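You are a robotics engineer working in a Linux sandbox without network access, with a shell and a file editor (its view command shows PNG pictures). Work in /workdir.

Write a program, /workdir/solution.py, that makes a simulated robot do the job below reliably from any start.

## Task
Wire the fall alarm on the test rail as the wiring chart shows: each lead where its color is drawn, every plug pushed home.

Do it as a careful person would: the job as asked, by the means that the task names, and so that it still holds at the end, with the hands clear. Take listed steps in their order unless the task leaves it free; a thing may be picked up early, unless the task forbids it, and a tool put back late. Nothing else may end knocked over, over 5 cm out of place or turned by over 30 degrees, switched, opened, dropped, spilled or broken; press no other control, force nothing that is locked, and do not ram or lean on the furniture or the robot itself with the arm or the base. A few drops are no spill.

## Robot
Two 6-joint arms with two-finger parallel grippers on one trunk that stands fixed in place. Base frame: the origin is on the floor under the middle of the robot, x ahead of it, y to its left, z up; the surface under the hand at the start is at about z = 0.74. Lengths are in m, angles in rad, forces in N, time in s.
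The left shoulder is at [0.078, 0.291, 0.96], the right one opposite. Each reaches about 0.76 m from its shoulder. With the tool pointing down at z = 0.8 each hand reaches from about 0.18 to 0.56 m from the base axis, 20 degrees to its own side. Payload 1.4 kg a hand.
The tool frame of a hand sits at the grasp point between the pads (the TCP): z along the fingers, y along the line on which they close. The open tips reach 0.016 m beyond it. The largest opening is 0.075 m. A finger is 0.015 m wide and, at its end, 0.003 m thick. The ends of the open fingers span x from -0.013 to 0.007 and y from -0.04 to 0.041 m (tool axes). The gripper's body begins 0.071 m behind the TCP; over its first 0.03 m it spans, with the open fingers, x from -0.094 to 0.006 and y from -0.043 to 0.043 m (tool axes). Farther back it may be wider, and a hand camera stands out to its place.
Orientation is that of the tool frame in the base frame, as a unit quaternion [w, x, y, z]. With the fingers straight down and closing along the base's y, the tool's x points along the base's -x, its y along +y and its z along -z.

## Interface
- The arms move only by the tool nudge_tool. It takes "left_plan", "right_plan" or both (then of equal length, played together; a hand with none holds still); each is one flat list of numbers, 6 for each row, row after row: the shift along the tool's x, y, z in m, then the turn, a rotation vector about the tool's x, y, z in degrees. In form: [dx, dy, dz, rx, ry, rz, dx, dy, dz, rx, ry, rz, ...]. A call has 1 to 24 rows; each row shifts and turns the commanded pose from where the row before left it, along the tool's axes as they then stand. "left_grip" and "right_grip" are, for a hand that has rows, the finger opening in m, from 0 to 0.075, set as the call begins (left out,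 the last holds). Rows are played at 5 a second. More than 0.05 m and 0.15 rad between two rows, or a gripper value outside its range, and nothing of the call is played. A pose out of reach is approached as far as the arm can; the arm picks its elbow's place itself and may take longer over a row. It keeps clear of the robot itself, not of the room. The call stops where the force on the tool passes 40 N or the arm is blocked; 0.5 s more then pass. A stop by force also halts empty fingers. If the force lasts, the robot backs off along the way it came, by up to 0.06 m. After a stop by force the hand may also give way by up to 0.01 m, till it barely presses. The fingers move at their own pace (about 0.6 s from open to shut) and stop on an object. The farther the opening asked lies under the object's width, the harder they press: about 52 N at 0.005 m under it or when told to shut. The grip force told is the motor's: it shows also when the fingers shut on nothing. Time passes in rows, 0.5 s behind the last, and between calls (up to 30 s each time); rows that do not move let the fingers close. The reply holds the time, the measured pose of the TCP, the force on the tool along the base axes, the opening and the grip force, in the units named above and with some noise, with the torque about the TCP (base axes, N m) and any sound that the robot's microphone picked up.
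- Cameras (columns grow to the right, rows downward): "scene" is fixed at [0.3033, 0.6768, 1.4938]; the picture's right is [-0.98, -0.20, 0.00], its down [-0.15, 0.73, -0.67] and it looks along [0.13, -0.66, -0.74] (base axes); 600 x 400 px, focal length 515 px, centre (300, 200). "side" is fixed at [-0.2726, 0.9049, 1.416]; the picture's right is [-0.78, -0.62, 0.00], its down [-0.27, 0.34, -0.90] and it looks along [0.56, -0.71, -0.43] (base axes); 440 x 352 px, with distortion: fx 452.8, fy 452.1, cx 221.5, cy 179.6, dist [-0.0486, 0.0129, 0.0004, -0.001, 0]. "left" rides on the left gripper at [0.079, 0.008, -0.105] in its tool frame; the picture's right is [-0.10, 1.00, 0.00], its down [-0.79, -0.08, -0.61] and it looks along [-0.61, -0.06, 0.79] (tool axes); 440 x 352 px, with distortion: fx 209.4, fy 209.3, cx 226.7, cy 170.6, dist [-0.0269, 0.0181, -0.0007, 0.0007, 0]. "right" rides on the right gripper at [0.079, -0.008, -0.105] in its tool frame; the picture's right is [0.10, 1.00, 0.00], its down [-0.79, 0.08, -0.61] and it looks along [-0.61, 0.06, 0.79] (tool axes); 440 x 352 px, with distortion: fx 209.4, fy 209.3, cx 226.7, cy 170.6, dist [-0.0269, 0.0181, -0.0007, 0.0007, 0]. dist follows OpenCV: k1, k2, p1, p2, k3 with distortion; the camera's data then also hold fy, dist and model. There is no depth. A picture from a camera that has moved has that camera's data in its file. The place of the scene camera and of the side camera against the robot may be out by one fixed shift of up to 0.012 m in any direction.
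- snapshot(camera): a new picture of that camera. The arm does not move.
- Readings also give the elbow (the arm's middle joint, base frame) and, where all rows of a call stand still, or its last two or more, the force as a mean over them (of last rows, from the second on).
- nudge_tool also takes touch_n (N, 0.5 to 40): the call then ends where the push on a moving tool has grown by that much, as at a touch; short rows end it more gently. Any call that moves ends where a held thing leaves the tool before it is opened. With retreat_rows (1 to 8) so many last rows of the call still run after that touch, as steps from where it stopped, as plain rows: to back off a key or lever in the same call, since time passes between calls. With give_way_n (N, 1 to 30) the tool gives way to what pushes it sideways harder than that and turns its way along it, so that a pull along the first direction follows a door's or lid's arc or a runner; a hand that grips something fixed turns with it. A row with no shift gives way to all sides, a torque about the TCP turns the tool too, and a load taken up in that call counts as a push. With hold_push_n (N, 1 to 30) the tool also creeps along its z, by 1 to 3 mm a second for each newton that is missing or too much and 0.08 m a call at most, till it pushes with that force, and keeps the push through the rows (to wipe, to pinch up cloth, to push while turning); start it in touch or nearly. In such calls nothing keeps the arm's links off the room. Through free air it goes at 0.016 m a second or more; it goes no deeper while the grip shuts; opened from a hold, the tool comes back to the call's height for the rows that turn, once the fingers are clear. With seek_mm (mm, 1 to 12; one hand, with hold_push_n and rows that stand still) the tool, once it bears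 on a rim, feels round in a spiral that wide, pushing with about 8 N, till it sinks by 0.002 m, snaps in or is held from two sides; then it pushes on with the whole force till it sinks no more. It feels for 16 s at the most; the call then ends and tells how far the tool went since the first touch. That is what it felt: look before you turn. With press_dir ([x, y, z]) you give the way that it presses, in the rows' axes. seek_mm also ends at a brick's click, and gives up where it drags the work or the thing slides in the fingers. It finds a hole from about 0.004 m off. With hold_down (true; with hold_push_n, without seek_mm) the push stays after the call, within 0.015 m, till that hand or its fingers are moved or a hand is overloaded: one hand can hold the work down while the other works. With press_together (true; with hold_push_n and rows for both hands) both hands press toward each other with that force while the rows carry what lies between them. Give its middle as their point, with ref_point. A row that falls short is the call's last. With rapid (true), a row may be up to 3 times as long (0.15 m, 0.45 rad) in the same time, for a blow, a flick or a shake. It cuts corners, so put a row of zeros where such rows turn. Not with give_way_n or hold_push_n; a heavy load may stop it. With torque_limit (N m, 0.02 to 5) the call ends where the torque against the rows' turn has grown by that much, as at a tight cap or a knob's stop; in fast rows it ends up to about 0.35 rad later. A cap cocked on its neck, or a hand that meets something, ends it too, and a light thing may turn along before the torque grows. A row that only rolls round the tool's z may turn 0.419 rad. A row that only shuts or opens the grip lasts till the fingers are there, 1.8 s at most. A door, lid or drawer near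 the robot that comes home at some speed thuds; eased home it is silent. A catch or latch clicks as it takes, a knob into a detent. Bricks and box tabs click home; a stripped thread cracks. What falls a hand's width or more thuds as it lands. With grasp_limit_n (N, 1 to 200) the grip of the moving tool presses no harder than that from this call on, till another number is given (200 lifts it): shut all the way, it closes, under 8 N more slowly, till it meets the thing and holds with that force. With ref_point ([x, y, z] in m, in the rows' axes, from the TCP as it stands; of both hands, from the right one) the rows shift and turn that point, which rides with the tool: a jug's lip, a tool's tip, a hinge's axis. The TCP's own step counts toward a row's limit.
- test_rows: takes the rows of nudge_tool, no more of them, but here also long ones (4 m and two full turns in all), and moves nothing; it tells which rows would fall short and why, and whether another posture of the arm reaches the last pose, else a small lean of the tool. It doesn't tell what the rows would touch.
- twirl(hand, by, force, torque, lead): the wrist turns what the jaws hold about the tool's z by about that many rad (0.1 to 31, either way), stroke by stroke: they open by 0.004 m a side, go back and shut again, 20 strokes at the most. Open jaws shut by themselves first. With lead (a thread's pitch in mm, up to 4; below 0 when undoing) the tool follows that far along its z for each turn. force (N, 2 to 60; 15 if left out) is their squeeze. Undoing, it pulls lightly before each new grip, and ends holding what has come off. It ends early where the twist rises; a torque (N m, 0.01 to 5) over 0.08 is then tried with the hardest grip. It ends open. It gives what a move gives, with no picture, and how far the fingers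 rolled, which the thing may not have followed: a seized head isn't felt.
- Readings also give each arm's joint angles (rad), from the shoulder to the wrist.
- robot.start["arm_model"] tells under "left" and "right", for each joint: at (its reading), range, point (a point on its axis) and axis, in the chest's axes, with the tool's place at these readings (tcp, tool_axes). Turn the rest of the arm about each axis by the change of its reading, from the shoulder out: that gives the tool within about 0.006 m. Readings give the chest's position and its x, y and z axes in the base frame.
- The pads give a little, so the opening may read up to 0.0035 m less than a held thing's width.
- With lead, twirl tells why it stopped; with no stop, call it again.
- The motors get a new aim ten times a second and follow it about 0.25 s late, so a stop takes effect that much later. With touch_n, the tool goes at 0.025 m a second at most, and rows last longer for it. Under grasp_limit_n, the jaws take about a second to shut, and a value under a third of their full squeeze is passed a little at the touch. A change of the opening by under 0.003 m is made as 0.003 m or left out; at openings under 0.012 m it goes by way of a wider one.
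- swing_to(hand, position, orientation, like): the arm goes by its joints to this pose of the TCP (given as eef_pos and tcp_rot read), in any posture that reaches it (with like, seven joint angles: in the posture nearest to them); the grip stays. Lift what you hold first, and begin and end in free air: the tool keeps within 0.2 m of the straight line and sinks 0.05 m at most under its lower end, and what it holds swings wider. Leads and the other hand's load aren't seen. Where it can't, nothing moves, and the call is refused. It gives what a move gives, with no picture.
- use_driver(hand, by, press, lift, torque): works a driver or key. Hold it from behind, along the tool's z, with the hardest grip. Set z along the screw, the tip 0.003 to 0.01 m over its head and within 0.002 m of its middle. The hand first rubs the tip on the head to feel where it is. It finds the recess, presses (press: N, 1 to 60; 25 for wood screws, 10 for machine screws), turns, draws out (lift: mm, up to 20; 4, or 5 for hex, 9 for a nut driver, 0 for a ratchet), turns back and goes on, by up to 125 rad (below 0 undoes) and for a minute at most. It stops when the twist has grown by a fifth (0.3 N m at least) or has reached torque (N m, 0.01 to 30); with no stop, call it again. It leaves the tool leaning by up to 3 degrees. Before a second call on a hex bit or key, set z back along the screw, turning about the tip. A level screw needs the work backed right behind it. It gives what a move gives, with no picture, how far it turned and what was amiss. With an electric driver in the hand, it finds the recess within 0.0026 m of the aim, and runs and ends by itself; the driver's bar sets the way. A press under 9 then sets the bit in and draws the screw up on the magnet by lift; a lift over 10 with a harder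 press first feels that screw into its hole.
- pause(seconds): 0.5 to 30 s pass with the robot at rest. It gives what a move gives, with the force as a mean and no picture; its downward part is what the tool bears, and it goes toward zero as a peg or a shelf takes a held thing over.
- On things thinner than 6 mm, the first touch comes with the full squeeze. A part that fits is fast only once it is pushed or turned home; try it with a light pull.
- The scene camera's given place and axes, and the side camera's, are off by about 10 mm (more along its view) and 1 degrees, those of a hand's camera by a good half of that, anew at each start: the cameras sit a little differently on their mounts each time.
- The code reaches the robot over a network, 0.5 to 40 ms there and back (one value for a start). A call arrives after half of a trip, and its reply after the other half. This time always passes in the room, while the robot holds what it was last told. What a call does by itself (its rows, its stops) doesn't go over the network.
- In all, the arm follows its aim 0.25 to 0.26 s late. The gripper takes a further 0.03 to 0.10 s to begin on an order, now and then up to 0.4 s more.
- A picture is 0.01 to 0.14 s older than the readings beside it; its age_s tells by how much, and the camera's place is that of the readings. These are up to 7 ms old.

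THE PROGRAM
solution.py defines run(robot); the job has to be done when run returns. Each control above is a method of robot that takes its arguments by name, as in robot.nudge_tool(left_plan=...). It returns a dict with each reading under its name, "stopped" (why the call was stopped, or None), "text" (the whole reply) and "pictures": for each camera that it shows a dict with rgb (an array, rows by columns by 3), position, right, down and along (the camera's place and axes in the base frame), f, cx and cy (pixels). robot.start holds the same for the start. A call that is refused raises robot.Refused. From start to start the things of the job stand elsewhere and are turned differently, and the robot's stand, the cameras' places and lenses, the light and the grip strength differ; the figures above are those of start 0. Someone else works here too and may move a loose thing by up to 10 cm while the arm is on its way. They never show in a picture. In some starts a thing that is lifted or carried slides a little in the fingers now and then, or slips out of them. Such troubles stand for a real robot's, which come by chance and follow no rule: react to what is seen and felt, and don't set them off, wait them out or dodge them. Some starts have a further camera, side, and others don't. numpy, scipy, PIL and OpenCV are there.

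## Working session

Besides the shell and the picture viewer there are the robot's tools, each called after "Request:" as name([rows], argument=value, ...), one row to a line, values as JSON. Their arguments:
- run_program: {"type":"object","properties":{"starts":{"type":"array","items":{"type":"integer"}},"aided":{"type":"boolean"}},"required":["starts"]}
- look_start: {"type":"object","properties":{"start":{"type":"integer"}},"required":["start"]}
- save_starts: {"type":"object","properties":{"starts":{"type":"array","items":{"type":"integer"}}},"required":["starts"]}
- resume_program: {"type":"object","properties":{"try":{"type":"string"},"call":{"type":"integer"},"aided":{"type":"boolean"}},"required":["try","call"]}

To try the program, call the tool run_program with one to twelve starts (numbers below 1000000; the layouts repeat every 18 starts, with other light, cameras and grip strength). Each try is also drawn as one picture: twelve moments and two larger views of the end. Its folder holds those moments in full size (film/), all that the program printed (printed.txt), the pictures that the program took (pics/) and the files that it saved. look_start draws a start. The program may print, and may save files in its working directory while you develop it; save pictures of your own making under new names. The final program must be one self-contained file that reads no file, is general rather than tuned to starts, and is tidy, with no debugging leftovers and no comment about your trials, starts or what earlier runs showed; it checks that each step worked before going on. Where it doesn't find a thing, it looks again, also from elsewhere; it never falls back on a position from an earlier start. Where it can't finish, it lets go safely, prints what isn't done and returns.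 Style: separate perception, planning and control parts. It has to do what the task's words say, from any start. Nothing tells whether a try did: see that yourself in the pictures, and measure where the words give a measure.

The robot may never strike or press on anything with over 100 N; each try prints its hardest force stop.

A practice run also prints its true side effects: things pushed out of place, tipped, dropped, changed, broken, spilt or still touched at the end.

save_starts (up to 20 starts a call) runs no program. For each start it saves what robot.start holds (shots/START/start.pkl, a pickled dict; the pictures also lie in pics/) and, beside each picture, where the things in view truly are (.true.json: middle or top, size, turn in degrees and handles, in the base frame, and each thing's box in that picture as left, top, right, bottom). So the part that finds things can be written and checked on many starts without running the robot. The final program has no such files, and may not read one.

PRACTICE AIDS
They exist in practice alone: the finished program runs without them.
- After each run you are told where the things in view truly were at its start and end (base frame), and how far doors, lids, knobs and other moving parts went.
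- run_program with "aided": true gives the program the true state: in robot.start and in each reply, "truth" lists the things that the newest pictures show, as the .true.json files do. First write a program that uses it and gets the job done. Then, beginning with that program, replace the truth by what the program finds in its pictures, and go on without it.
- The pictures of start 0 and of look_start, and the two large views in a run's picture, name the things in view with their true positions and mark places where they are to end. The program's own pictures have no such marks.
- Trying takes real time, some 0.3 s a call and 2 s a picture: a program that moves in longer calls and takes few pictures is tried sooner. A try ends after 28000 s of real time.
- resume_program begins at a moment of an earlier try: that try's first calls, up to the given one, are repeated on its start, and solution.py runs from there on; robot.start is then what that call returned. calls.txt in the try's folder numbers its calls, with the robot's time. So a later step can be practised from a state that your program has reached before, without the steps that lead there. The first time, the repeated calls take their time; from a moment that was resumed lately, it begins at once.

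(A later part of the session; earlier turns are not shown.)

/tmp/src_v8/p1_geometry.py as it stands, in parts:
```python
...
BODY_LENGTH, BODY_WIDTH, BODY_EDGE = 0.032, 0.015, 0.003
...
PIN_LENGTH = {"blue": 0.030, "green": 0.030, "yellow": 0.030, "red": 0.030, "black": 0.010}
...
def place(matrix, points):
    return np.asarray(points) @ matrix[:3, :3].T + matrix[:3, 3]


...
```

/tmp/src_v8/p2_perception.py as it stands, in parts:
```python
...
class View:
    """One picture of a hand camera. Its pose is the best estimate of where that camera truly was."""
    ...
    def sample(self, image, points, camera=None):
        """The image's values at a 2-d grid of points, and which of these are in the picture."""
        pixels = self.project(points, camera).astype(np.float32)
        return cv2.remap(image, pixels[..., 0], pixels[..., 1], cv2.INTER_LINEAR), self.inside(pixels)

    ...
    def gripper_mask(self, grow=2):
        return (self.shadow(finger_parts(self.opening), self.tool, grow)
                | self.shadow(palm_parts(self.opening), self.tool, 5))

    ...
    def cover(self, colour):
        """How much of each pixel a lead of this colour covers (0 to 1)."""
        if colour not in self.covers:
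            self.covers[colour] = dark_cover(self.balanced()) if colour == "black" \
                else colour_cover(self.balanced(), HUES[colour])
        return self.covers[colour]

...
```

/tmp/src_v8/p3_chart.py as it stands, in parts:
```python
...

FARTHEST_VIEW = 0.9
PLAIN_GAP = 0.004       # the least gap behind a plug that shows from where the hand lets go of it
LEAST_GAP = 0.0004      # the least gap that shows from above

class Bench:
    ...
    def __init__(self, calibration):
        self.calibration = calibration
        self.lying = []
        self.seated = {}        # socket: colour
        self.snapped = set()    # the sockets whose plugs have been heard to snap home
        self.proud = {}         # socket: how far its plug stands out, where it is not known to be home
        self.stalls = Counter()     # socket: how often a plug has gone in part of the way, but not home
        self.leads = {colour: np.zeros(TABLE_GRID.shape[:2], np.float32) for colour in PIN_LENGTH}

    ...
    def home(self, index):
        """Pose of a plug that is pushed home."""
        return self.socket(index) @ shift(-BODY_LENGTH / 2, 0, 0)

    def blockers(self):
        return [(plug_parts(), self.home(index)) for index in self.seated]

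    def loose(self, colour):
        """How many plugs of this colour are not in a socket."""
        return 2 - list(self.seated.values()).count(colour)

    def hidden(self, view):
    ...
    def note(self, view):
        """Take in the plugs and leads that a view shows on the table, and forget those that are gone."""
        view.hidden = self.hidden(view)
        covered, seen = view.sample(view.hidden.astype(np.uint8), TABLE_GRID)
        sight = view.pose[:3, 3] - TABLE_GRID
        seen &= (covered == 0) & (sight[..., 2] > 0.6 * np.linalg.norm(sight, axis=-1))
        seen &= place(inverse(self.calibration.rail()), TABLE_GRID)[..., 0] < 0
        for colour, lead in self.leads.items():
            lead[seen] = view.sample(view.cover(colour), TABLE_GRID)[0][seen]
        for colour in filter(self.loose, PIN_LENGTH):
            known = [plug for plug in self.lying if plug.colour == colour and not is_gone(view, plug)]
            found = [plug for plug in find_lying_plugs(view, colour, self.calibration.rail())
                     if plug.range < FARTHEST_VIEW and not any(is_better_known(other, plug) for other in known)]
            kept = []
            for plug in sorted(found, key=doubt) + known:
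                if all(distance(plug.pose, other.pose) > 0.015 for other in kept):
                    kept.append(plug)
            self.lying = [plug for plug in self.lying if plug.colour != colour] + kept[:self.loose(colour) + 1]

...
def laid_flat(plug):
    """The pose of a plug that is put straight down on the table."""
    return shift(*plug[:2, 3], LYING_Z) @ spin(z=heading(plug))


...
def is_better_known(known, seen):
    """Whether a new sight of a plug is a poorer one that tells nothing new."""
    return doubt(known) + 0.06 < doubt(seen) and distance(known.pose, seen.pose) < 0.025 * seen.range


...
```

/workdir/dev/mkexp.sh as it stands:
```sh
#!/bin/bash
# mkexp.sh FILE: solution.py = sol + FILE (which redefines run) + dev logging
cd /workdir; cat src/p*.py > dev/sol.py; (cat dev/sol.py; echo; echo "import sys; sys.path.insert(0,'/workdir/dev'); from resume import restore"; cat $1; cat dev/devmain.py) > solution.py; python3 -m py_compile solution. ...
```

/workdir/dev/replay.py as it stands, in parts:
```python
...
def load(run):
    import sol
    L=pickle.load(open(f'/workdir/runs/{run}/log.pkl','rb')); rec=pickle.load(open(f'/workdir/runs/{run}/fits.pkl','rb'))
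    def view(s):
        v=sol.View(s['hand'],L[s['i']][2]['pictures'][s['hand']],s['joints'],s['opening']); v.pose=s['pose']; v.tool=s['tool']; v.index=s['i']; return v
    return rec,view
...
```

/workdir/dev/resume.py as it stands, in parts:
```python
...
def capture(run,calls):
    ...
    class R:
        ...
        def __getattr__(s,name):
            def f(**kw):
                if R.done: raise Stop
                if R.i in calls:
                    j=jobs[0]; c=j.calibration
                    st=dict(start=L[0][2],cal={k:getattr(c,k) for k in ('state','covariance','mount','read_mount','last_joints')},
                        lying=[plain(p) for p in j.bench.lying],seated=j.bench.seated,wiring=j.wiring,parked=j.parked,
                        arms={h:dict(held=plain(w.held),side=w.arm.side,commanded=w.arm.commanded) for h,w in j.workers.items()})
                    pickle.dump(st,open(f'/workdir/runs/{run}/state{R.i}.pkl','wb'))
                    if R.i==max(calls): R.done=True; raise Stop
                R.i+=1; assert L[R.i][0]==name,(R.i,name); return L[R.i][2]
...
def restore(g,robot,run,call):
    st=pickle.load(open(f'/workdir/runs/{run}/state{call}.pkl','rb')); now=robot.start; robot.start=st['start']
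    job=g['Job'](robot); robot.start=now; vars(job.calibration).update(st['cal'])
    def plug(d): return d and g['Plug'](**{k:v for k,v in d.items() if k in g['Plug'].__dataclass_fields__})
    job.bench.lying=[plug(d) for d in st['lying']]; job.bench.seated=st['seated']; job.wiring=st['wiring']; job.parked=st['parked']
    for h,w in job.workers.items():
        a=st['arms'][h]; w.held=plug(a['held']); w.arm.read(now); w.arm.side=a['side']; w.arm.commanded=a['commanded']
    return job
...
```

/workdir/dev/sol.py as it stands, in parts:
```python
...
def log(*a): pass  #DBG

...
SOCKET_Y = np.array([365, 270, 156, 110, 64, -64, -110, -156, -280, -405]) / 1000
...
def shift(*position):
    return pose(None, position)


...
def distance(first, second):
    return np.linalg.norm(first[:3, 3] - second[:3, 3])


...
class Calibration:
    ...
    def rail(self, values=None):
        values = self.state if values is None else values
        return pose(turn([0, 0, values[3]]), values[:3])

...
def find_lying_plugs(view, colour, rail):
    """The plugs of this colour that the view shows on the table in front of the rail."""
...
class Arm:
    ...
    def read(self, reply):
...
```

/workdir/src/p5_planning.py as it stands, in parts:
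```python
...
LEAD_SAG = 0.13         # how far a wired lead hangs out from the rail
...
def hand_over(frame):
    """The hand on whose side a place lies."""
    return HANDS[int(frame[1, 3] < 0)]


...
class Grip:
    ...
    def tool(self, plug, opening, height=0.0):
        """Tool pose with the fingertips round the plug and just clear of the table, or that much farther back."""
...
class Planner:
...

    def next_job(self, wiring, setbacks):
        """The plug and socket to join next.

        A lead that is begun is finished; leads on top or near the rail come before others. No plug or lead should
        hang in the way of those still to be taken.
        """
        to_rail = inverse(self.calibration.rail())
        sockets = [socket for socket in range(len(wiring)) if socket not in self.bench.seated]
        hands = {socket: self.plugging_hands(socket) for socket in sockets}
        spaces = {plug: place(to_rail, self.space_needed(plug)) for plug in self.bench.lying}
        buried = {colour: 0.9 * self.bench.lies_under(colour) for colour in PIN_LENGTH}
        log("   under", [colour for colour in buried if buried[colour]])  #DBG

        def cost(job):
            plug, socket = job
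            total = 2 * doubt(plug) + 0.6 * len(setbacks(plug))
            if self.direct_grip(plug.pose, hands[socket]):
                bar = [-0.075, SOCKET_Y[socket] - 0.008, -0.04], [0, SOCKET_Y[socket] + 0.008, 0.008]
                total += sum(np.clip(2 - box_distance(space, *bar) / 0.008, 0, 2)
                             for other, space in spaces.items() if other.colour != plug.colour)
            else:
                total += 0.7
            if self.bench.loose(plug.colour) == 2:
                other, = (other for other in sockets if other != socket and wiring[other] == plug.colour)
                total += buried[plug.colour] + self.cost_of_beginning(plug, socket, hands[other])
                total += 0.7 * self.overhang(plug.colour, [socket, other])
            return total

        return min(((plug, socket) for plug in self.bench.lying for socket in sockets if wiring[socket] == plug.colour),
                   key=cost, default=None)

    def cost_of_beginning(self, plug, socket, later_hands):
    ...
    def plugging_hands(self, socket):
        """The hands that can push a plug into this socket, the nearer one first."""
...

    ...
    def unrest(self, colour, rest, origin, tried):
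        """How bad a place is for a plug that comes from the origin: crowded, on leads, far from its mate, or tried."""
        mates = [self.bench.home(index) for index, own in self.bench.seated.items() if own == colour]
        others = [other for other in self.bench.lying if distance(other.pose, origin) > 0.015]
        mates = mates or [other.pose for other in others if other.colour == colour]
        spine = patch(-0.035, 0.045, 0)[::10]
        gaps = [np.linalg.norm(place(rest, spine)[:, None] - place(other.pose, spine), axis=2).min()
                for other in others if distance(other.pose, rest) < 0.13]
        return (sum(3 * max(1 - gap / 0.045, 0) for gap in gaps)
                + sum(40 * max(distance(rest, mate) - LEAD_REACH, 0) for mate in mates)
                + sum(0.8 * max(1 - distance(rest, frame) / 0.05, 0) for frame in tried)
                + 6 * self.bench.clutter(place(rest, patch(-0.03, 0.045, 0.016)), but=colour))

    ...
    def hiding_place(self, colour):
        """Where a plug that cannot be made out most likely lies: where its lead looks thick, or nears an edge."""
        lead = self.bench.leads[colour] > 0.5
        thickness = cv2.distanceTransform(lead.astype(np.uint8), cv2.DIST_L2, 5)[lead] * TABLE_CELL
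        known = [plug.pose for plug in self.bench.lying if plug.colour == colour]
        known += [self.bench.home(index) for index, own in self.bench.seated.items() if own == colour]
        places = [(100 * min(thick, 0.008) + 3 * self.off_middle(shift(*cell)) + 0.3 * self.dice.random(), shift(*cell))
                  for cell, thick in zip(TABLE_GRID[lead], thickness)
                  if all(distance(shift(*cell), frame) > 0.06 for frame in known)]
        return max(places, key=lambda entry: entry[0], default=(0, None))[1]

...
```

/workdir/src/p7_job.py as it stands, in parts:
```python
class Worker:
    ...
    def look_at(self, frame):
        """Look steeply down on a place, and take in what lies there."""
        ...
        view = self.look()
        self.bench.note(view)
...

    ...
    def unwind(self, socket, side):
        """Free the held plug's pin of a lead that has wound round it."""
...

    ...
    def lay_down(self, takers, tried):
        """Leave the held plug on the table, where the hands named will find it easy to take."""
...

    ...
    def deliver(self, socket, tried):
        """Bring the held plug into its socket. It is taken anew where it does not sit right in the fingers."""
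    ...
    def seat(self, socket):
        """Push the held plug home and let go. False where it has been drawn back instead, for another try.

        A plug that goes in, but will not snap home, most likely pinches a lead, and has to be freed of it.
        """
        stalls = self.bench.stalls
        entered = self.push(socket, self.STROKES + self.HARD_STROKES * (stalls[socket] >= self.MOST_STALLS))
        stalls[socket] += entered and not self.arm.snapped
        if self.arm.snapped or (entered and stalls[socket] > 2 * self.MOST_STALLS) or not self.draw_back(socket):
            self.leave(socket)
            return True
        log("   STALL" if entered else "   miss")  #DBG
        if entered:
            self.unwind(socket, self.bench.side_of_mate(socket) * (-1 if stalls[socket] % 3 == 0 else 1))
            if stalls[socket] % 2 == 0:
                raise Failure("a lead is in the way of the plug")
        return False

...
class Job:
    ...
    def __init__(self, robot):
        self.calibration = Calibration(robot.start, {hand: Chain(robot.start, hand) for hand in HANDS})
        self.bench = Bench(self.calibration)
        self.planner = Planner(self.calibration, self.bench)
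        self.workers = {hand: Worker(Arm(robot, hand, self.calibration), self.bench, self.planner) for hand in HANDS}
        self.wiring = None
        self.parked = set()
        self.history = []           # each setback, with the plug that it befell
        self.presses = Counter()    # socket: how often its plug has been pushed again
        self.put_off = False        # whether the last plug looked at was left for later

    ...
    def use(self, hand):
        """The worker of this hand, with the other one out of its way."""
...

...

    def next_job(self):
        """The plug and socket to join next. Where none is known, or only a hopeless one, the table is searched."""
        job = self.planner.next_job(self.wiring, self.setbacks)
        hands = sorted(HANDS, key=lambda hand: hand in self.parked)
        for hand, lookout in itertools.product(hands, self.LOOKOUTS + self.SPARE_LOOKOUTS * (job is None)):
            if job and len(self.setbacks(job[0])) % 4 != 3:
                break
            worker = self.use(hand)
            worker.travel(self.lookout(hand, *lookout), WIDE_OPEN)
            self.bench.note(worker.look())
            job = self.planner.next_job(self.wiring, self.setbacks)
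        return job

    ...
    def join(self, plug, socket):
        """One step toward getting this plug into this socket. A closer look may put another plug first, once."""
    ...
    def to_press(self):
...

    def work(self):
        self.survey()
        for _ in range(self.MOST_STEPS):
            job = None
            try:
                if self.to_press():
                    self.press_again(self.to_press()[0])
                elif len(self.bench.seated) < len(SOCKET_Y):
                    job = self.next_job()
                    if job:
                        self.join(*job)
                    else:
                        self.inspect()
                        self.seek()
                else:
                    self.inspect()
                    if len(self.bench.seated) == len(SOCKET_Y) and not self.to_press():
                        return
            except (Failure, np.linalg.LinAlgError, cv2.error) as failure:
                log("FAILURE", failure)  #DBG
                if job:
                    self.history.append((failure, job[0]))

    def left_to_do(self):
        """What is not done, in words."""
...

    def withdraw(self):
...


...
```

```bash
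cd /workdir && python3 - <<'EOF'
p='src/p3_chart.py'; s=open(p).read()
s=s.replace('''        self.calibration = calibration
        self.lying = []
        self.seated = {} ''','''        self.calibration = calibration
        self.wiring = None      # the colour that belongs in each socket
        self.lying = []
        self.seated = {} ''')
s=s.replace('''    def blockers(self):
''','''    def partner(self, index):
        """The socket at the other end of the same lead."""
        return next(other for other, colour in enumerate(self.wiring) if colour == self.wiring[index] and other != index)

    def empty(self):
        """The sockets that have no plug yet."""
        return [index for index in range(len(SOCKET_Y)) if index not in self.seated]

    def blockers(self):
''')
s=s.replace('''            found = [plug for plug in find_lying_plugs(view, colour, self.calibration.rail())
                     if plug.range < FARTHEST_VIEW and not any(is_better_known(other, plug) for other in known)]
''','''            found = [plug for plug in find_lying_plugs(view, colour, self.calibration.rail())
                     if plug.range < FARTHEST_VIEW and not any(is_better_known(other, plug) for other in known)
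                     and all(distance(plug.pose, home) < LEAD_LENGTH for home in self.homes(colour))]
''')
s=s.replace('''    def loose(self, colour):
        """How many plugs of this colour are not in a socket."""
        return 2 - list(self.seated.values()).count(colour)
''','''    def homes(self, colour):
        """Poses of the seated plugs of this colour."""
        return [self.home(index) for index, own in self.seated.items() if own == colour]

    def loose(self, colour):
        """How many plugs of this colour are not in a socket."""
        return 2 - len(self.homes(colour))
''')
s=s.replace("FARTHEST_VIEW = 0.9\n","FARTHEST_VIEW = 0.9\nLEAD_LENGTH = 0.48      # no plug lies farther from its mate\n")
open(p,'w').write(s)

p='src/p5_planning.py'; s=open(p).read()
s=s.replace("def next_job(self, wiring, setbacks):","def next_job(self, setbacks):")
s=s.replace('''        sockets = [socket for socket in range(len(wiring)) if socket not in self.bench.seated]
        hands = {socket: self.plugging_hands(socket) for socket in sockets}
''','''        hands = {socket: self.plugging_hands(socket) for socket in self.bench.empty()}
''')
s=s.replace('''                other, = (other for other in sockets if other != socket and wiring[other] == plug.colour)
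''','''                other = self.bench.partner(socket)
''')
s=s.replace('''        return min(((plug, socket) for plug in self.bench.lying for socket in sockets if wiring[socket] == plug.colour),
                   key=cost, default=None)
''','''        jobs = itertools.product(self.bench.lying, self.bench.empty())
        return min(((plug, socket) for plug, socket in jobs if self.bench.wiring[socket] == plug.colour),
                   key=cost, default=None)
''')
s=s.replace('''        mates = [self.bench.home(index) for index, own in self.bench.seated.items() if own == colour]
        others = [other for other in self.bench.lying if distance(other.pose, origin) > 0.015]
        mates = mates or [other.pose for other in others if other.colour == colour]
''','''        others = [other for other in self.bench.lying if distance(other.pose, origin) > 0.015]
        mates = self.bench.homes(colour) or [other.pose for other in others if other.colour == colour]
''')
s=s.replace('''        known = [plug.pose for plug in self.bench.lying if plug.colour == colour]
        known += [self.bench.home(index) for index, own in self.bench.seated.items() if own == colour]
''','''        known = [plug.pose for plug in self.bench.lying if plug.colour == colour] + self.bench.homes(colour)
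''')
open(p,'w').write(s)

p='src/p7_job.py'; s=open(p).read()
s=s.replace("        self.wiring = None\n","")
s=s.replace("self.planner.next_job(self.wiring, self.setbacks)","self.planner.next_job(self.setbacks)")
s=s.replace("self.wiring","self.bench.wiring")
s=s.replace("missing = [colour for socket, colour in enumerate(self.bench.wiring) if socket not in self.bench.seated]","missing = [self.bench.wiring[socket] for socket in self.bench.empty()]")
s=s.replace('''            self.unwind(socket, self.bench.side_of_mate(socket) * (-1 if stalls[socket] % 3 == 0 else 1))
''','''            side = np.sign(SOCKET_Y[self.bench.partner(socket)] - SOCKET_Y[socket])
            self.unwind(socket, side if stalls[socket] % 3 else -side)
''')
s=s.replace("                elif len(self.bench.seated) < len(SOCKET_Y):","                elif self.bench.empty():")
s=s.replace("                    if len(self.bench.seated) == len(SOCKET_Y) and not self.to_press():","                    if not self.bench.empty() and not self.to_press():")
s=s.replace('''        """The plug and socket to join next. Where none is known, or only a hopeless one, the table is searched."""
''','''        """The plug and socket to join next. Where none is known, or only a hopeless one, the table is searched."""
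        self.look_for_strays()
''')
s=s.replace('''    def next_job(self):
''','''    def look_for_strays(self):
        """Look for the loose end of each half-wired lead that has got out of sight."""
        for socket in self.bench.empty():
            colour, ends = self.bench.wiring[socket], [socket, self.bench.partner(socket)]
            if self.bench.loose(colour) == 1 and all(plug.colour != colour for plug in self.bench.lying):
                log("STRAY", colour)  #DBG
                middle = self.calibration.rail() @ shift(-LEAD_SAG, SOCKET_Y[ends].mean(), -0.03)
                self.use(hand_over(middle)).look_at(middle)

    def next_job(self):
''')
open(p,'w').write(s)
EOF
sed -i "s/job.wiring=st\['wiring'\]/job.bench.wiring=st['wiring']/; s/wiring=j.wiring/wiring=getattr(j,'wiring',None) or j.bench.wiring/" dev/resume.py
dev/build.sh dev; python3 dev/lint.py dev/sol.py | grep -v "unused local"; ls runs/*/picks.pkl | wc -l; grep -v "look \|seated?\|socket \|under\|tail cover\|correct\|hand off\|seen " runs/024_start68/log.txt | awk '$1>=366 && $1<=380' | cut -c1-120;  grep -v "look \|seated?\|socket \|under\|tail cover\|correct\|hand off\|seen " runs/025_start78/log.txt | awk '$1>=883 && $1<=888' | cut -c1-120
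```

```text
attr? start 1576
attr? start 2121
attr? Refused 1614
attr? nudge_tool 1613
attr? start 2121
attr? snapshot 1689
long 891 121
2
367    closed 0.0142 [ 0.6 -0.  17.4]
369    held [ 2.2 -0.4  1.6 -0.4 -1.   0.3] misfit 0.39 width 0.0139
371    held [ 0.8 -0.3 -0.4  0.2  0.2 -0.5] misfit 0.40 width 0.0139
372    at -18 [-18.2  -1.2   0.7  -1.2   0.2  -0. ] [-2.  -5.8  0.4]
373    held [ 0.7  0.3 -0.5 -0.4  0.3  0.3] misfit 0.46 width 0.0139
374    at -0.014 [-16.7   1.1   0.5  -1.1   0.4   0.3] [-1.  -5.2  0.6]
375    at -0.011 [-10.9   0.5   0.7   0.    0.6  -0.1] [-1.9 -5.6  0.4]
376    held [ 0.6  0.1 -0.1  0.2  0.2  0. ] misfit 0.48 width 0.0139
377    at -0.008 [-9.   0.5  0.1  0.5  0.9 -0.1] [-1.5 -5.3  0.5]
378    at 0.006 [-0.2  2.6  1.   1.7  0.1  0. ] [-4.2 -5.9  1.1]
379    push 8 3 [14.2  2.   1.9  0.9 -0.9 -0.9] room 23.2
380    push 20 6 [23.9  1.9  1.6  0.3 -0.6 -0.8] room 18.4
883    miss
885    held [ 0.1 -0.2 -0.4 -0.  -0.1  0.2] misfit 0.35 width 0.0139
886    at -18 [-18.    0.6   4.6   0.1  -0.2   0.1] [-0.9  0.5  0.6]
887    held [ 0.3  0.1  0.3 -0.1 -0.1 -0.2] misfit 0.60 width 0.0139
888    at -0.014 [-13.5  -0.8   1.5  -0.4  -0.8  -0.1] [-0.8  0.   0.8]
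```

```bash
cd /workdir && python3 - <<'EOF'
p='src/p3_chart.py'; s=open(p).read()
s=s.replace('''        return next(other for other, colour in enumerate(self.wiring) if colour == self.wiring[index] and other != index)
''','''        return next(other for other, own in enumerate(self.wiring) if own == self.wiring[index] and other != index)
''')
open(p,'w').write(s)
EOF
export OMP_NUM_THREADS=1 OPENBLAS_NUM_THREADS=1; python3 dev/resume.py 024_start68 369; python3 dev/resume.py 025_start78 883; ls runs/02[45]*/state*; python3 - <<'EOF'
import pickle
for r,c in (('024_start68',369),('025_start78',883)):
    s=pickle.load(open(f'/workdir/runs/{r}/state{c}.pkl','rb')); print({h:a['held'] is not None for h,a in s['arms'].items()},s['seated'])
EOF
sed -n '369,372p' runs/024_start68/calls.txt | cut -c1-150; cat dev/devmain.py; ls runs/*/picks.pkl | wc -l
```

```text
runs/024_start68/state369.pkl
runs/025_start78/state883.pkl
{'left': False, 'right': True} {1: 'green', 9: 'black', 7: 'black', 6: 'red', 3: 'green', 8: 'red', 2: 'blue', 0: 'blue', 5: 'yellow'}
{'left': True, 'right': False} {1: 'green', 3: 'green', 2: 'blue', 0: 'blue', 9: 'black', 7: 'black', 6: 'red', 8: 'red', 5: 'yellow'}
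369 678.5 s snapshot
370 680.9 s nudge_tool
371 680.9 s snapshot
372 683.7 s nudge_tool


# ---- dev only ----
import sys as _sys, traceback as _tb, pickle as _pk
_sys.path.insert(0,'/workdir/dev')
_run=run
def run(robot):
    from rec import Rec
    np.set_printoptions(suppress=True,linewidth=220,precision=1)
    f=open('log.txt','w'); robot=Rec(robot)
    def _log(*a): print('%d'%(len(robot.log)-1),*a,file=f,flush=True)
    globals()['log']=_log
    try: _run(robot)
    except Exception: _tb.print_exc()
    robot.save()
7
```

```bash
cd /workdir && cat > /tmp/exp_unw.py <<'EOF'
def run(robot):
    left = robot.start["left_grip_width"] < 0.02
    job = restore(globals(), robot, *(("025_start78", 883) if left else ("024_start68", 369)))
    job.bench.snapped = set(job.bench.seated)
    w = job.workers["left" if left else "right"]
    w.origin = w.arm.tool() @ w.held.pose
    def survey():
        try:
            try: w.deliver(4, [])
            finally:
                if w.held: w.lay_down(job.planner.plugging_hands(4), [])
        except Failure as f: log("FAILURE", f)
    job.survey = survey; job.MOST_STEPS = 3
    job.work(); job.withdraw(); print(job.left_to_do(), job.bench.stalls)
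EOF
dev/mkexp.sh /tmp/exp_unw.py
```

```text
(no output)
```

Request:
resume_program(try="025_start78", call=883)

```text
start 78: the program ran to its end; ended at 1958 s after 132 calls; force stops 0; side effects: none; picture: runs/026_start78/film.png
truly, at the start (base frame, m): blue lead middle [0.349, 0.142, 0.743]; blue plug middle [0.338, 0.007, 0.747], turned 150.0 degrees; blue plug middle [0.295, 0.032, 0.747], turned 150.0 degrees; green lead middle [0.396, 0.259, 0.743]; green plug middle [0.45, 0.137, 0.747], turned -167.0 degrees; green plug middle [0.401, 0.126, 0.747], turned -167.0 degrees; yellow lead middle [0.261, -0.3, 0.743]; yellow plug middle [0.305, -0.174, 0.747], turned -30.0 degrees; yellow plug middle [0.348, -0.199, 0.747], turned -30.0 degrees; red lead middle [0.422, -0.064, 0.743]; red plug middle [0.445, -0.195, 0.747], turned 180.0 degrees; red plug middle [0.395, -0.195, 0.747], turned 180.0 degrees; black lead middle [0.457, -0.425, 0.743]; black plug middle [0.422, -0.314, 0.747], turned 19.0 degrees; black plug middle [0.47, -0.298, 0.747], turned 19.0 degrees
truly, at the end (base frame, m): blue lead middle [0.365, 0.169, 0.761]; blue plug middle [0.48, 0.29, 0.78], turned -90.0 degrees; blue plug middle [0.48, 0.081, 0.78], turned -90.0 degrees; green lead middle [0.361, 0.133, 0.758]; green plug middle [0.48, 0.195, 0.78], turned -90.0 degrees; green plug middle [0.48, 0.035, 0.78], turned -90.0 degrees; yellow lead middle [0.444, -0.082, 0.765]; yellow plug middle [0.48, -0.139, 0.78], turned -90.0 degrees; yellow plug middle [0.48, -0.011, 0.78], turned 63.0 degrees; red lead middle [0.423, -0.202, 0.761]; red plug middle [0.48, -0.185, 0.78], turned -90.0 degrees; red plug middle [0.48, -0.355, 0.78], turned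 -90.0 degrees; black lead middle [0.411, -0.346, 0.768]; black plug middle [0.469, -0.23, 0.78], turned -91.0 degrees; black plug middle [0.469, -0.479, 0.78], turned -91.0 degrees
[] Counter({4: 1})
```

Request:
resume_program(try="024_start68", call=369)

```text
start 68: the program ran to its end; ended at 738 s after 31 calls; force stops 0; side effects: none; picture: runs/027_start68/film.png
truly, at the start (base frame, m): blue lead middle [0.314, 0.273, 0.743]; blue plug middle [0.325, 0.14, 0.747], turned 174.0 degrees; blue plug middle [0.275, 0.145, 0.747], turned 174.0 degrees; green lead middle [0.43, 0.366, 0.743]; green plug middle [0.453, 0.235, 0.747], turned 179.0 degrees; green plug middle [0.403, 0.236, 0.747], turned 179.0 degrees; yellow lead middle [0.311, -0.117, 0.743]; yellow plug middle [0.3, 0.016, 0.747], turned -6.0 degrees; yellow plug middle [0.349, 0.011, 0.747], turned -6.0 degrees; red lead middle [0.417, 0.084, 0.743]; red plug middle [0.458, -0.043, 0.747], turned -173.0 degrees; red plug middle [0.408, -0.049, 0.747], turned -173.0 degrees; black lead middle [0.414, -0.295, 0.743]; black plug middle [0.406, -0.172, 0.747], turned -8.0 degrees; black plug middle [0.456, -0.179, 0.747], turned -8.0 degrees
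truly, at the end (base frame, m): blue lead middle [0.383, 0.294, 0.772]; blue plug middle [0.48, 0.181, 0.78], turned -90.0 degrees; blue plug middle [0.48, 0.39, 0.78], turned -90.0 degrees; green lead middle [0.367, 0.237, 0.761]; green plug middle [0.48, 0.295, 0.78], turned -90.0 degrees; green plug middle [0.48, 0.135, 0.78], turned -90.0 degrees; yellow lead middle [0.451, 0.039, 0.775]; yellow plug middle [0.48, -0.039, 0.78], turned -91.0 degrees; yellow plug middle [0.476, 0.089, 0.78], turned -89.0 degrees; red lead middle [0.426, -0.104, 0.779]; red plug middle [0.48, -0.085, 0.78], turned -90.0 degrees; red plug middle [0.48, -0.255, 0.78], turned 78.0 degrees; black lead middle [0.369, -0.255, 0.76]; black plug middle [0.47, -0.131, 0.78], turned -90.0 degrees; black plug middle [0.47, -0.38, 0.78], turned -91.0 degrees
[] Counter({4: 0})
```

```bash
cd /workdir && for r in 026_start78 027_start68; do echo == $r; grep -v "look \|under\|tail cover\|correct\|hand off\|seen \|held \|lying\|  at " runs/$r/log.txt | grep -v "seated?\|socket [0-35-9]" | cut -c1-110 | head -48; done
```

```text
== 026_start78
10    push 8 3 [ 9.5  0.4  3.2 -0.2 -0.4  0.1] room 26.9
10    caught
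11    push 20 6 [25.7  1.   0.4 -0.1 -1.   0.2] room 17.6
12    push 20 10 [27.4  2.  -0.1  0.6 -0.1 -0.2] room 14.9
13    push 20 15 [27.4  1.9 -0.8  0.6  0.1 -0.3] room 14.4
14    push 4 0 [24.7  0.1 -0.2 -1.2 -0.6 -0.1] room 17.8
15    push 12 0 [19.2  1.5 -0.3 -1.6 -0.2  0.1] room 22.5
16    push 20 0 [-0.6  6.3 -6.7  0.2  3.  -1. ] room 20.7
18    way out 0.07 40
19    STALL
19    way round -1.0 80 0.11
31   REGRIP
31   lay down at [-70.   66.6 -32. ] 0
38    loose [2.  2.  0.5] -18
40    closed 0.0143 [-0.4  0.  16.3]
40    way out 0.07 40
43   REGRIP
43   lay down at [-70.   16.6 -32. ] 0
50    loose [-16.    2.    0.5] -18
52    closed 0.0143 [-4.5 -0.  17.3]
52    way out 0.07 40
55   REGRIP
55   lay down at [-70.  -33.4 -32. ] 0
62    loose [-4.   0.   0.5] -21
64    closed 0.0143 [-3.5  0.  16.6]
64    way out 0.07 40
67   lay down at [-70.  -33.5 -32. ] 0
74 FAILURE the plug does not stay right in the fingers
74 JOIN yellow 4 [-91.5   4.2 -32. ] -5 t=1849
77   go
77   over 4 [-94.2   2.5 -32. ] -8 misfit 0.10 ('right', 40, 0, 0, 0.0)
79    free [ -1.   -0.1   2.4 -19.9 -16.7  -8.6] misfit 0.18 flat 0.19
85    closed 0.0139 [-0.9 -0.  15.8]
85    way out 0.07 40
100    push 8 3 [17.4  2.4  2.   0.7 -0.5 -0.2] room 16.8
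101    heard snap
101    push 20 6 [29.3  2.1  1.7 -0.6 -0.5 -0.1] room 6.5
102    push 17 6 [30.9 -0.2  1.8 -0.9 -0.2 -0. ] room 4.5
103   left 4 snapped
106    socket 4 -0.003
113    socket 4 -0.003
116 PRESS 7 0.0005
124    closed 0.0143 [-3.2 -0.  16.5]
125    push 8 3 [ 8.7 -0.4 -0.5 -0.7  0.2  0.3] room 8.4
126    push 20 6 [ 9.  -1.4 -0.6 -0.7  0.2  0.4] room 8.2
127    push 20 10 [ 9.  -1.4 -0.7 -0.5  0.   0.3] room 8.3
128   left 7 snapped
== 027_start68
13    push 8 3 [13.9  1.4  2.3  0.4 -0.6 -0.4] room 24.0
14    push 20 6 [17.4  0.9  0.8 -1.1  0.2 -0.3] room 20.5
15    push 20 10 [24.1  1.5  0.6 -0.7 -0.4 -0.5] room 15.1
16    heard snap
16    push 20 15 [26.2  1.2  0.1 -1.1 -0.1 -0.6] room 12.6
17    push 17 6 [25.8  1.4  0.  -0.8  0.  -0.5] room 13.0
18   left 4 snapped
21    socket 4 0.0024999999999999996
28    socket 4 -0.003
```

```bash
cd /workdir && grep -n "PIN_LENGTH =" src/p1_geometry.py; cat > /tmp/depth.py <<'EOF'
import glob,re,sys,numpy as np
sys.path.insert(0,'/workdir/dev'); from sol import PIN_LENGTH
W=('blue','green','blue','green','yellow','yellow','red','black','red','black')
rows=[]
for d in sorted(glob.glob('/workdir/runs/02[3-9]_*')+glob.glob('/workdir/runs/03*')):
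    L=open(d+'/log.txt').read().split('\n')
    for i,l in enumerate(L):
        if 'push 17 6' in l:
            m=re.search(r'\[(.*?)\]',l); v=[float(x) for x in m.group(1).split()]
            s=next((re.search(r'left (\d) ',k) for k in L[i+1:i+4] if re.search(r'  left (\d) ',k)),None)
            if not s: continue
            s=int(s.group(1)); p=[float(x) for x in re.search(r'\[(.*?)\]',L[i-1]).group(1).split()]
            g=next((k.split()[-1] for k in L[i+1:i+8] if re.search(r'socket %d '%s,k)),None)
            rows.append((d.split('/')[-1],l.split()[0],W[s],s,v[0]-1e3*PIN_LENGTH[W[s]],p[0]-1e3*PIN_LENGTH[W[s]],g))
for c in PIN_LENGTH:
    a=np.array([r[4] for r in rows if r[2]==c]); print(c,len(a),np.percentile(a,[0,2,10,50,90,100]).round(1))
for r in sorted(rows,key=lambda r:max(r[4],r[5]))[:22]: print(r[:4],'%.1f %.1f'%r[4:6],r[6])
EOF
python3 /tmp/depth.py; ls runs/*/picks.pkl | wc -l
```

```text
53:PIN_LENGTH = {"blue": 0.030, "green": 0.030, "yellow": 0.030, "red": 0.030, "black": 0.010}
blue 52 [-2.4 -2.2 -1.9 -0.4  1.9  6.2]
green 52 [-2.8 -2.  -1.1  0.3  2.2  9.2]
yellow 53 [-7.4 -4.2 -1.7  0.3  2.9  5.2]
red 52 [-5.  -3.3 -1.7  0.2  3.   5.8]
black 53 [-4.4 -2.5 -1.5  0.2  1.8  4.6]
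('025_start77', '566', 'yellow', 4) -7.4 -7.8 0.0015000000000000005
('024_start71', '209', 'red', 8) -5.0 -5.2 0.0005
('025_start86', '64', 'black', 9) -4.4 -4.5 0.0
('024_start56', '144', 'yellow', 4) -3.9 -5.2 0.0005
('027_start68', '17', 'yellow', 4) -4.2 -3.8 0.0024999999999999996
('023_start69', '1073', 'red', 8) -3.3 -3.6 -0.001
('025_start78', '383', 'red', 6) -3.3 -3.8 -0.0005
('025_start86', '397', 'yellow', 4) -3.2 -5.2 -0.001
('024_start58', '222', 'red', 6) -3.0 -3.6 0.0
('025_start81', '137', 'green', 3) -2.8 -3.3 -0.001
('024_start56', '786', 'black', 7) -2.5 -3.8 0.0005
('024_start71', '333', 'blue', 2) -2.4 -2.8 -0.0015
('023_start69', '507', 'blue', 0) -2.2 -2.7 -0.0005
('025_start76', '170', 'blue', 0) -2.2 -2.5 -0.0015
('024_start58', '257', 'blue', 2) -2.1 -2.7 -0.001
('025_start73', '411', 'black', 7) -2.1 -2.3 -0.0005
('023_start63', '703', 'blue', 0) -2.0 -2.2 -0.0005
('024_start68', '119', 'black', 7) -2.0 -2.1 0.0005
('025_start76', '81', 'green', 3) -2.0 -2.4 -0.001
('025_start74', '268', 'blue', 2) -1.9 -2.6 -0.0005
('025_start81', '203', 'red', 8) -1.9 -2.3 -0.0005
('023_start69', '366', 'yellow', 5) -1.8 -3.1 0.0
23
```

```bash
cd /workdir && cat > /tmp/zoom.py <<'EOF'
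import sys,pickle,cv2,numpy as np
ims=[]
for spec in sys.argv[1:]:
    run,c=spec.split(':'); L=pickle.load(open(f'/workdir/runs/{run}/log.pkl','rb')); c=int(c)
    im=np.ascontiguousarray(list(L[c][2]['pictures'].values())[0]['rgb'][::-1,::-1]).astype(np.uint8)
    im=cv2.resize(im[130:330,100:340],None,fx=2,fy=2,interpolation=cv2.INTER_CUBIC); cv2.putText(im,spec,(4,390),0,0.5,(255,0,255),1); ims.append(im)
cv2.imwrite('/workdir/v/m.png',np.hstack(ims)[...,::-1])
EOF
python3 /tmp/zoom.py 027_start68:21 027_start68:28 026_start78:113; sed -n '/^def outline_samples/,/^def /p' src/p2_perception.py; python3 - <<'EOF'
exec(open('/tmp/depth.py').read().split("for c in PIN")[0])
for r in sorted((r for r in rows if r[6] not in (None,'None')),key=lambda r:-float(r[6]))[:14]: print(r[:4],'%.1f %.1f'%r[4:6],r[6][:6])
for d in sorted(glob.glob('/workdir/runs/02[3-6]_*')):
    L=open(d+'/log.txt').read().split('\n')
    for i,l in enumerate(L):
        if ' PRESS ' in l and '025_start78' not in d:
            s=int(l.split()[2]); out=[]
            for k in L[i+1:i+40]:
                if ' push ' in k: out.append(float(re.search(r'\[\s*(\S+)',k).group(1))-1e3*PIN_LENGTH[W[s]])
                if re.search(r'  left \d ',k) or 'FAILURE' in k: break
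            print(d[-7:],s,l.split()[3][:6],np.round(out,1),end=' | ')
EOF
```

```text
def outline_samples(view, frame):
    """Points along the outline of a plug's body (plug frame) and the outward direction of each in the picture."""
    body = plug_parts()[0]
    pixels = view.project(place(frame, body))
    hull = cv2.convexHull(pixels.astype(np.float32), returnPoints=False)[:, 0]
    starts, edges = body[hull], np.roll(body[hull], -1, 0) - body[hull]
    runs = np.roll(pixels[hull], -1, 0) - pixels[hull]
    lengths = np.maximum(np.hypot(*runs.T), 1e-9)
    ends = np.cumsum(lengths)
    along = np.arange(0, ends[-1], 1.0)
    index = np.searchsorted(ends, along, "right")
    share = 1 - (ends[index] - along) / lengths[index]
    return starts[index] + edges[index] * share[:, None], (runs[:, ::-1] * [1, -1] / lengths[:, None])[index]


def find_edges(view, frame, hidden, reach):
('024_start68', '404', 'yellow', 4) -0.1 -0.2 0.0024
('027_start68', '17', 'yellow', 4) -4.2 -3.8 0.0024
('025_start80', '617', 'blue', 0) -1.0 -1.8 0.002
('023_start69', '624', 'blue', 2) -0.7 -1.4 0.0015
('023_start70', '571', 'black', 9) -0.7 -1.3 0.0015
('024_start64', '285', 'blue', 0) -1.3 -2.0 0.0015
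('025_start77', '566', 'yellow', 4) -7.4 -7.8 0.0015
('025_start80', '546', 'blue', 2) -1.1 -2.8 0.0015
('024_start57', '354', 'blue', 0) 0.1 -0.3 0.001
('024_start65', '472', 'yellow', 5) 5.2 -39.2 0.001
('024_start66', '351', 'blue', 2) -0.7 -1.5 0.001
('025_start105', '556', 'blue', 2) 4.2 3.1 0.001
('023_start63', '792', 'black', 7) 0.1 0.0 0.0005
('023_start69', '421', 'black', 7) -0.4 -0.9 0.0005
start69 7 0.0024 [-4.8 -2.1 -1.8] | start64 7 0.001 [-1.1 -0.6 -0.4] | start68 4 0.0024 [-2.6 -2.5 -2.7 -2.5 -2.6 -0.2 -0.1] | tart106 7 0.0005 [-0.4 -0.5 -0.3] | tart106 9 0.001 [-1.1 -0.5 -0.3] | start74 6 0.0005 [-0.7  0.   0.2] | start76 7 0.001 [-1.8 -1.8 -1.3] | start79 7 0.0005 [-1.  -0.7 -0.4] | start80 8 0.0005 [-1.3 -1.3 -0.9] | start80 6 0.0005 [-0.5 -0.1  0.2] | start78 7 0.0005 [-1.3 -1.  -1. ] | 
```

View /workdir/v/m.png

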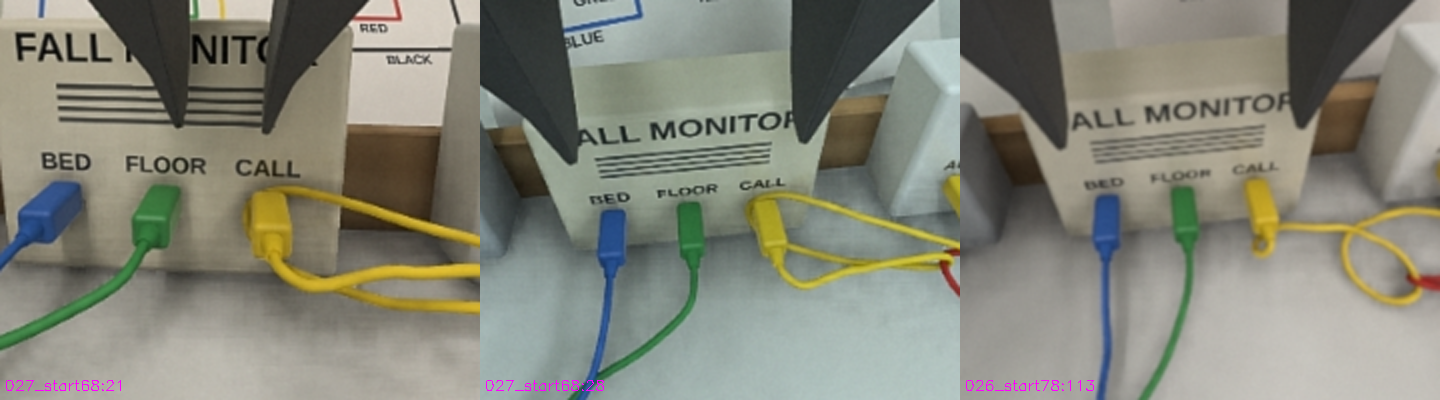

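```bash
cd /workdir && python3 /tmp/snaps.py 025 | cut -c1-200 | head -20; cat > /tmp/pickstat.py <<'EOF'
import sys,pickle,glob,numpy as np,cv2
sys.path.insert(0,'/workdir/dev'); import sol; from sol import *
R=[]
for d in sorted(glob.glob('/workdir/runs/0*/picks.pkl')):
    run=d.split('/')[-2]; P=pickle.load(open(d,'rb')); L=pickle.load(open(d.replace('picks','log'),'rb'))
    for r in P:
        s=r['view']; v=View(s['hand'],L[r['i']][2]['pictures'][s['hand']],s['joints'],s['opening']); v.pose=s['pose']; v.tool=s['tool']
        xs,ys=np.meshgrid(np.arange(0.06,-0.12,-0.001),np.arange(0.05,-0.05,-0.001),indexing='ij')
        g=place(laid_flat(r['pose']),np.stack([xs,ys,0*xs+0.005],-1))
        r['im']=np.clip(v.sample(v.rgb,g)[0],0,255).astype(np.uint8)
        r['cov']={c:(v.sample(v.cover(c)*~v.gripper_mask(2),g)[0]*255).astype(np.uint8) for c in PIN_LENGTH}
        r['run']=run; R.append(r)
pickle.dump(R,open('/tmp/picks_all.pkl','wb')); print(len(R))
EOF
python3 /tmp/pickstat.py
```

```text
025_start105 (2, 'snapped', 2, [17.8, 33.1, 34.2], '557') 1.0
   inspect 025_start106 522 9 1.0
025_start106 (7, 'snapped', None, [9.6, 9.5, 9.7], '539') -1.5
025_start106 (9, 'snapped', None, [8.9, 9.5, 9.7], '553') 0.0
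025_start74 (6, 'snapped', None, [29.3, 30.0, 30.2], '388') -0.5
   inspect 025_start76 402 7 1.0
025_start76 (7, 'snapped', None, [8.2, 8.2, 8.7], '422') -0.5
025_start77 (4, 'snapped', 2, [11.2, 22.2, 22.6], '567') 1.5
025_start78 (4, 'NOT', None, [15.2, 26.5, 27.5, 27.8, 27.7, 27.7, 29.4], '1291') 1.0
025_start78 (4, 'NOT', None, [28.1, 28.6, 28.7, 29.0, 28.9, 28.5, 30.6], '1310') 1.0
025_start78 (4, 'NOT', None, [27.5, 28.4, 28.2, 28.6, 29.1, 28.8, 30.5], '1331') 4.0
025_start78 (4, 'NOT', None, [27.0, 27.8, 27.8, 27.9, 27.9, 27.9, 29.4], '1352') 1.0
025_start78 (4, 'NOT', None, [30.1, 30.6, 30.9, 31.0, 31.0, 30.8, 32.4], '1385') 2.0
025_start78 (4, 'NOT', None, [28.4, 28.5, 28.9, 29.0, 29.0, 29.0, 30.5], '1405') 4.0
   inspect 025_start78 1415 7 1.0
025_start78 (7, 'snapped', None, [8.9, 8.8, 9.2], '1428') -0.5
025_start78 (9, 'snapped', None, [10.0, 10.1, 10.0], '1442') -3.0
025_start78 (2, 'snapped', None, [29.6, 29.7, 30.0], '1465') -1.0
025_start78 (3, 'snapped', None, [31.6, 31.7, 31.8], '1480') -0.5
025_start79 (7, 'snapped', None, [9.0, 9.3, 9.6], '563') -1.0
346
```

```bash
cd /workdir && for r in runs/02[345]_*; do grep -A1 "heard snap" $r/log.txt | grep push | awk '{print $3,$4}'; done | sort | uniq -c; cat > /tmp/pk3.py <<'EOF'
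import sys,pickle,numpy as np,cv2
sys.path.insert(0,'/workdir/dev'); import sol; from sol import *
from collections import Counter
R=pickle.load(open('/tmp/picks_all.pkl','rb'))
def zone(r,x0,x1,w,own=False):
    m=np.max([c for k,c in r['cov'].items() if (k==r['colour'])==own],axis=0)/255
    return (m[60-x1:60-x0,50-w:50+w]>0.5).sum()
for r in R:
    f=int(1e3*(BODY_LENGTH/2+PIN_LENGTH[r['colour']]))
    r['front']=zone(r,0,f,7); r['rear']=zone(r,-25,0,7); r['side']=zone(r,-20,15,18)
    r['ownside']=zone(r,-15,f,20,True)-zone(r,-15,f,10,True)
    r['clean']=r['ev'][-1]=='OK'
    r['picked']='lift' in r['ev']
def cls(r):
    return ('crossed' if r['front']+r['rear']>25 else 'near' if r['side']>25 else 'own' if r['ownside']>40 else 'free')
for k in ('free','own','near','crossed'):
    S=[r for r in R if cls(r)==k and r['grip']]
    print(k,len(S),Counter(r['ev'][-1] for r in S).most_common(), 'regrips',sum(r['ev'].count('rg') for r in S))
S=[r for r in R if cls(r)!='free' and r['grip']]
ims=[]
for r in sorted(S,key=cls):
    im=np.ascontiguousarray(r['im'][:150]); im=cv2.resize(im,None,fx=1.25,fy=1.25)
    for j,t in enumerate((r['run'][9:]+':%d'%r['i'],cls(r)+(' X' if r['crossed'] else ''),''.join(e[0] for e in r['ev'][:-1])+' '+r['ev'][-1][-11:])): cv2.putText(im,t,(1,10+j*11 if j<2 else 183),0,0.36,(255,0,255),1)
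    ims.append(im)
print(len(ims)); n=14; ims+=[ims[0]*0]*(-len(ims)%n)
cv2.imwrite('/workdir/v/m.png',np.vstack([np.hstack(ims[i:i+n]) for i in range(0,len(ims),n)])[...,::-1])
EOF
python3 /tmp/pk3.py
```

```text
     21 20 10
    225 20 6
      1 27 12
     13 8 3
free 133 [('OK', 121), ('X ve missed the plug', 4), ('X ingers are held up', 3), ('X en in another grip', 2), ('X  by the other hand', 2), ('X ot find its socket', 1)] regrips 25
own 55 [('OK', 32), ('X  by the other hand', 8), ('X ingers are held up', 4), ('X en in another grip', 2), ('X ve missed the plug', 2), ('X he way of the plug', 2), ('X ot find its socket', 1), ('X e flat on the plug', 1), ('X ght in the fingers', 1), ('X ug has slipped out', 1), ('X aught on something', 1)] regrips 16
near 14 [('OK', 10), ('X ie as it seemed to', 1), ('X ght in the fingers', 1), ('X ve missed the plug', 1), ('X  by the other hand', 1)] regrips 8
crossed 110 [('OK', 67), ('X ingers are held up', 16), ('X ve missed the plug', 8), ('X ie as it seemed to', 5), ('X en in another grip', 4), ('X  by the other hand', 3), ('X he way of the plug', 2), ('X ght in the fingers', 1), ('X ot find its socket', 1), ('X ght arm is blocked', 1), ('X aught on something', 1), ('X ug has slipped out', 1)] regrips 35
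179
```

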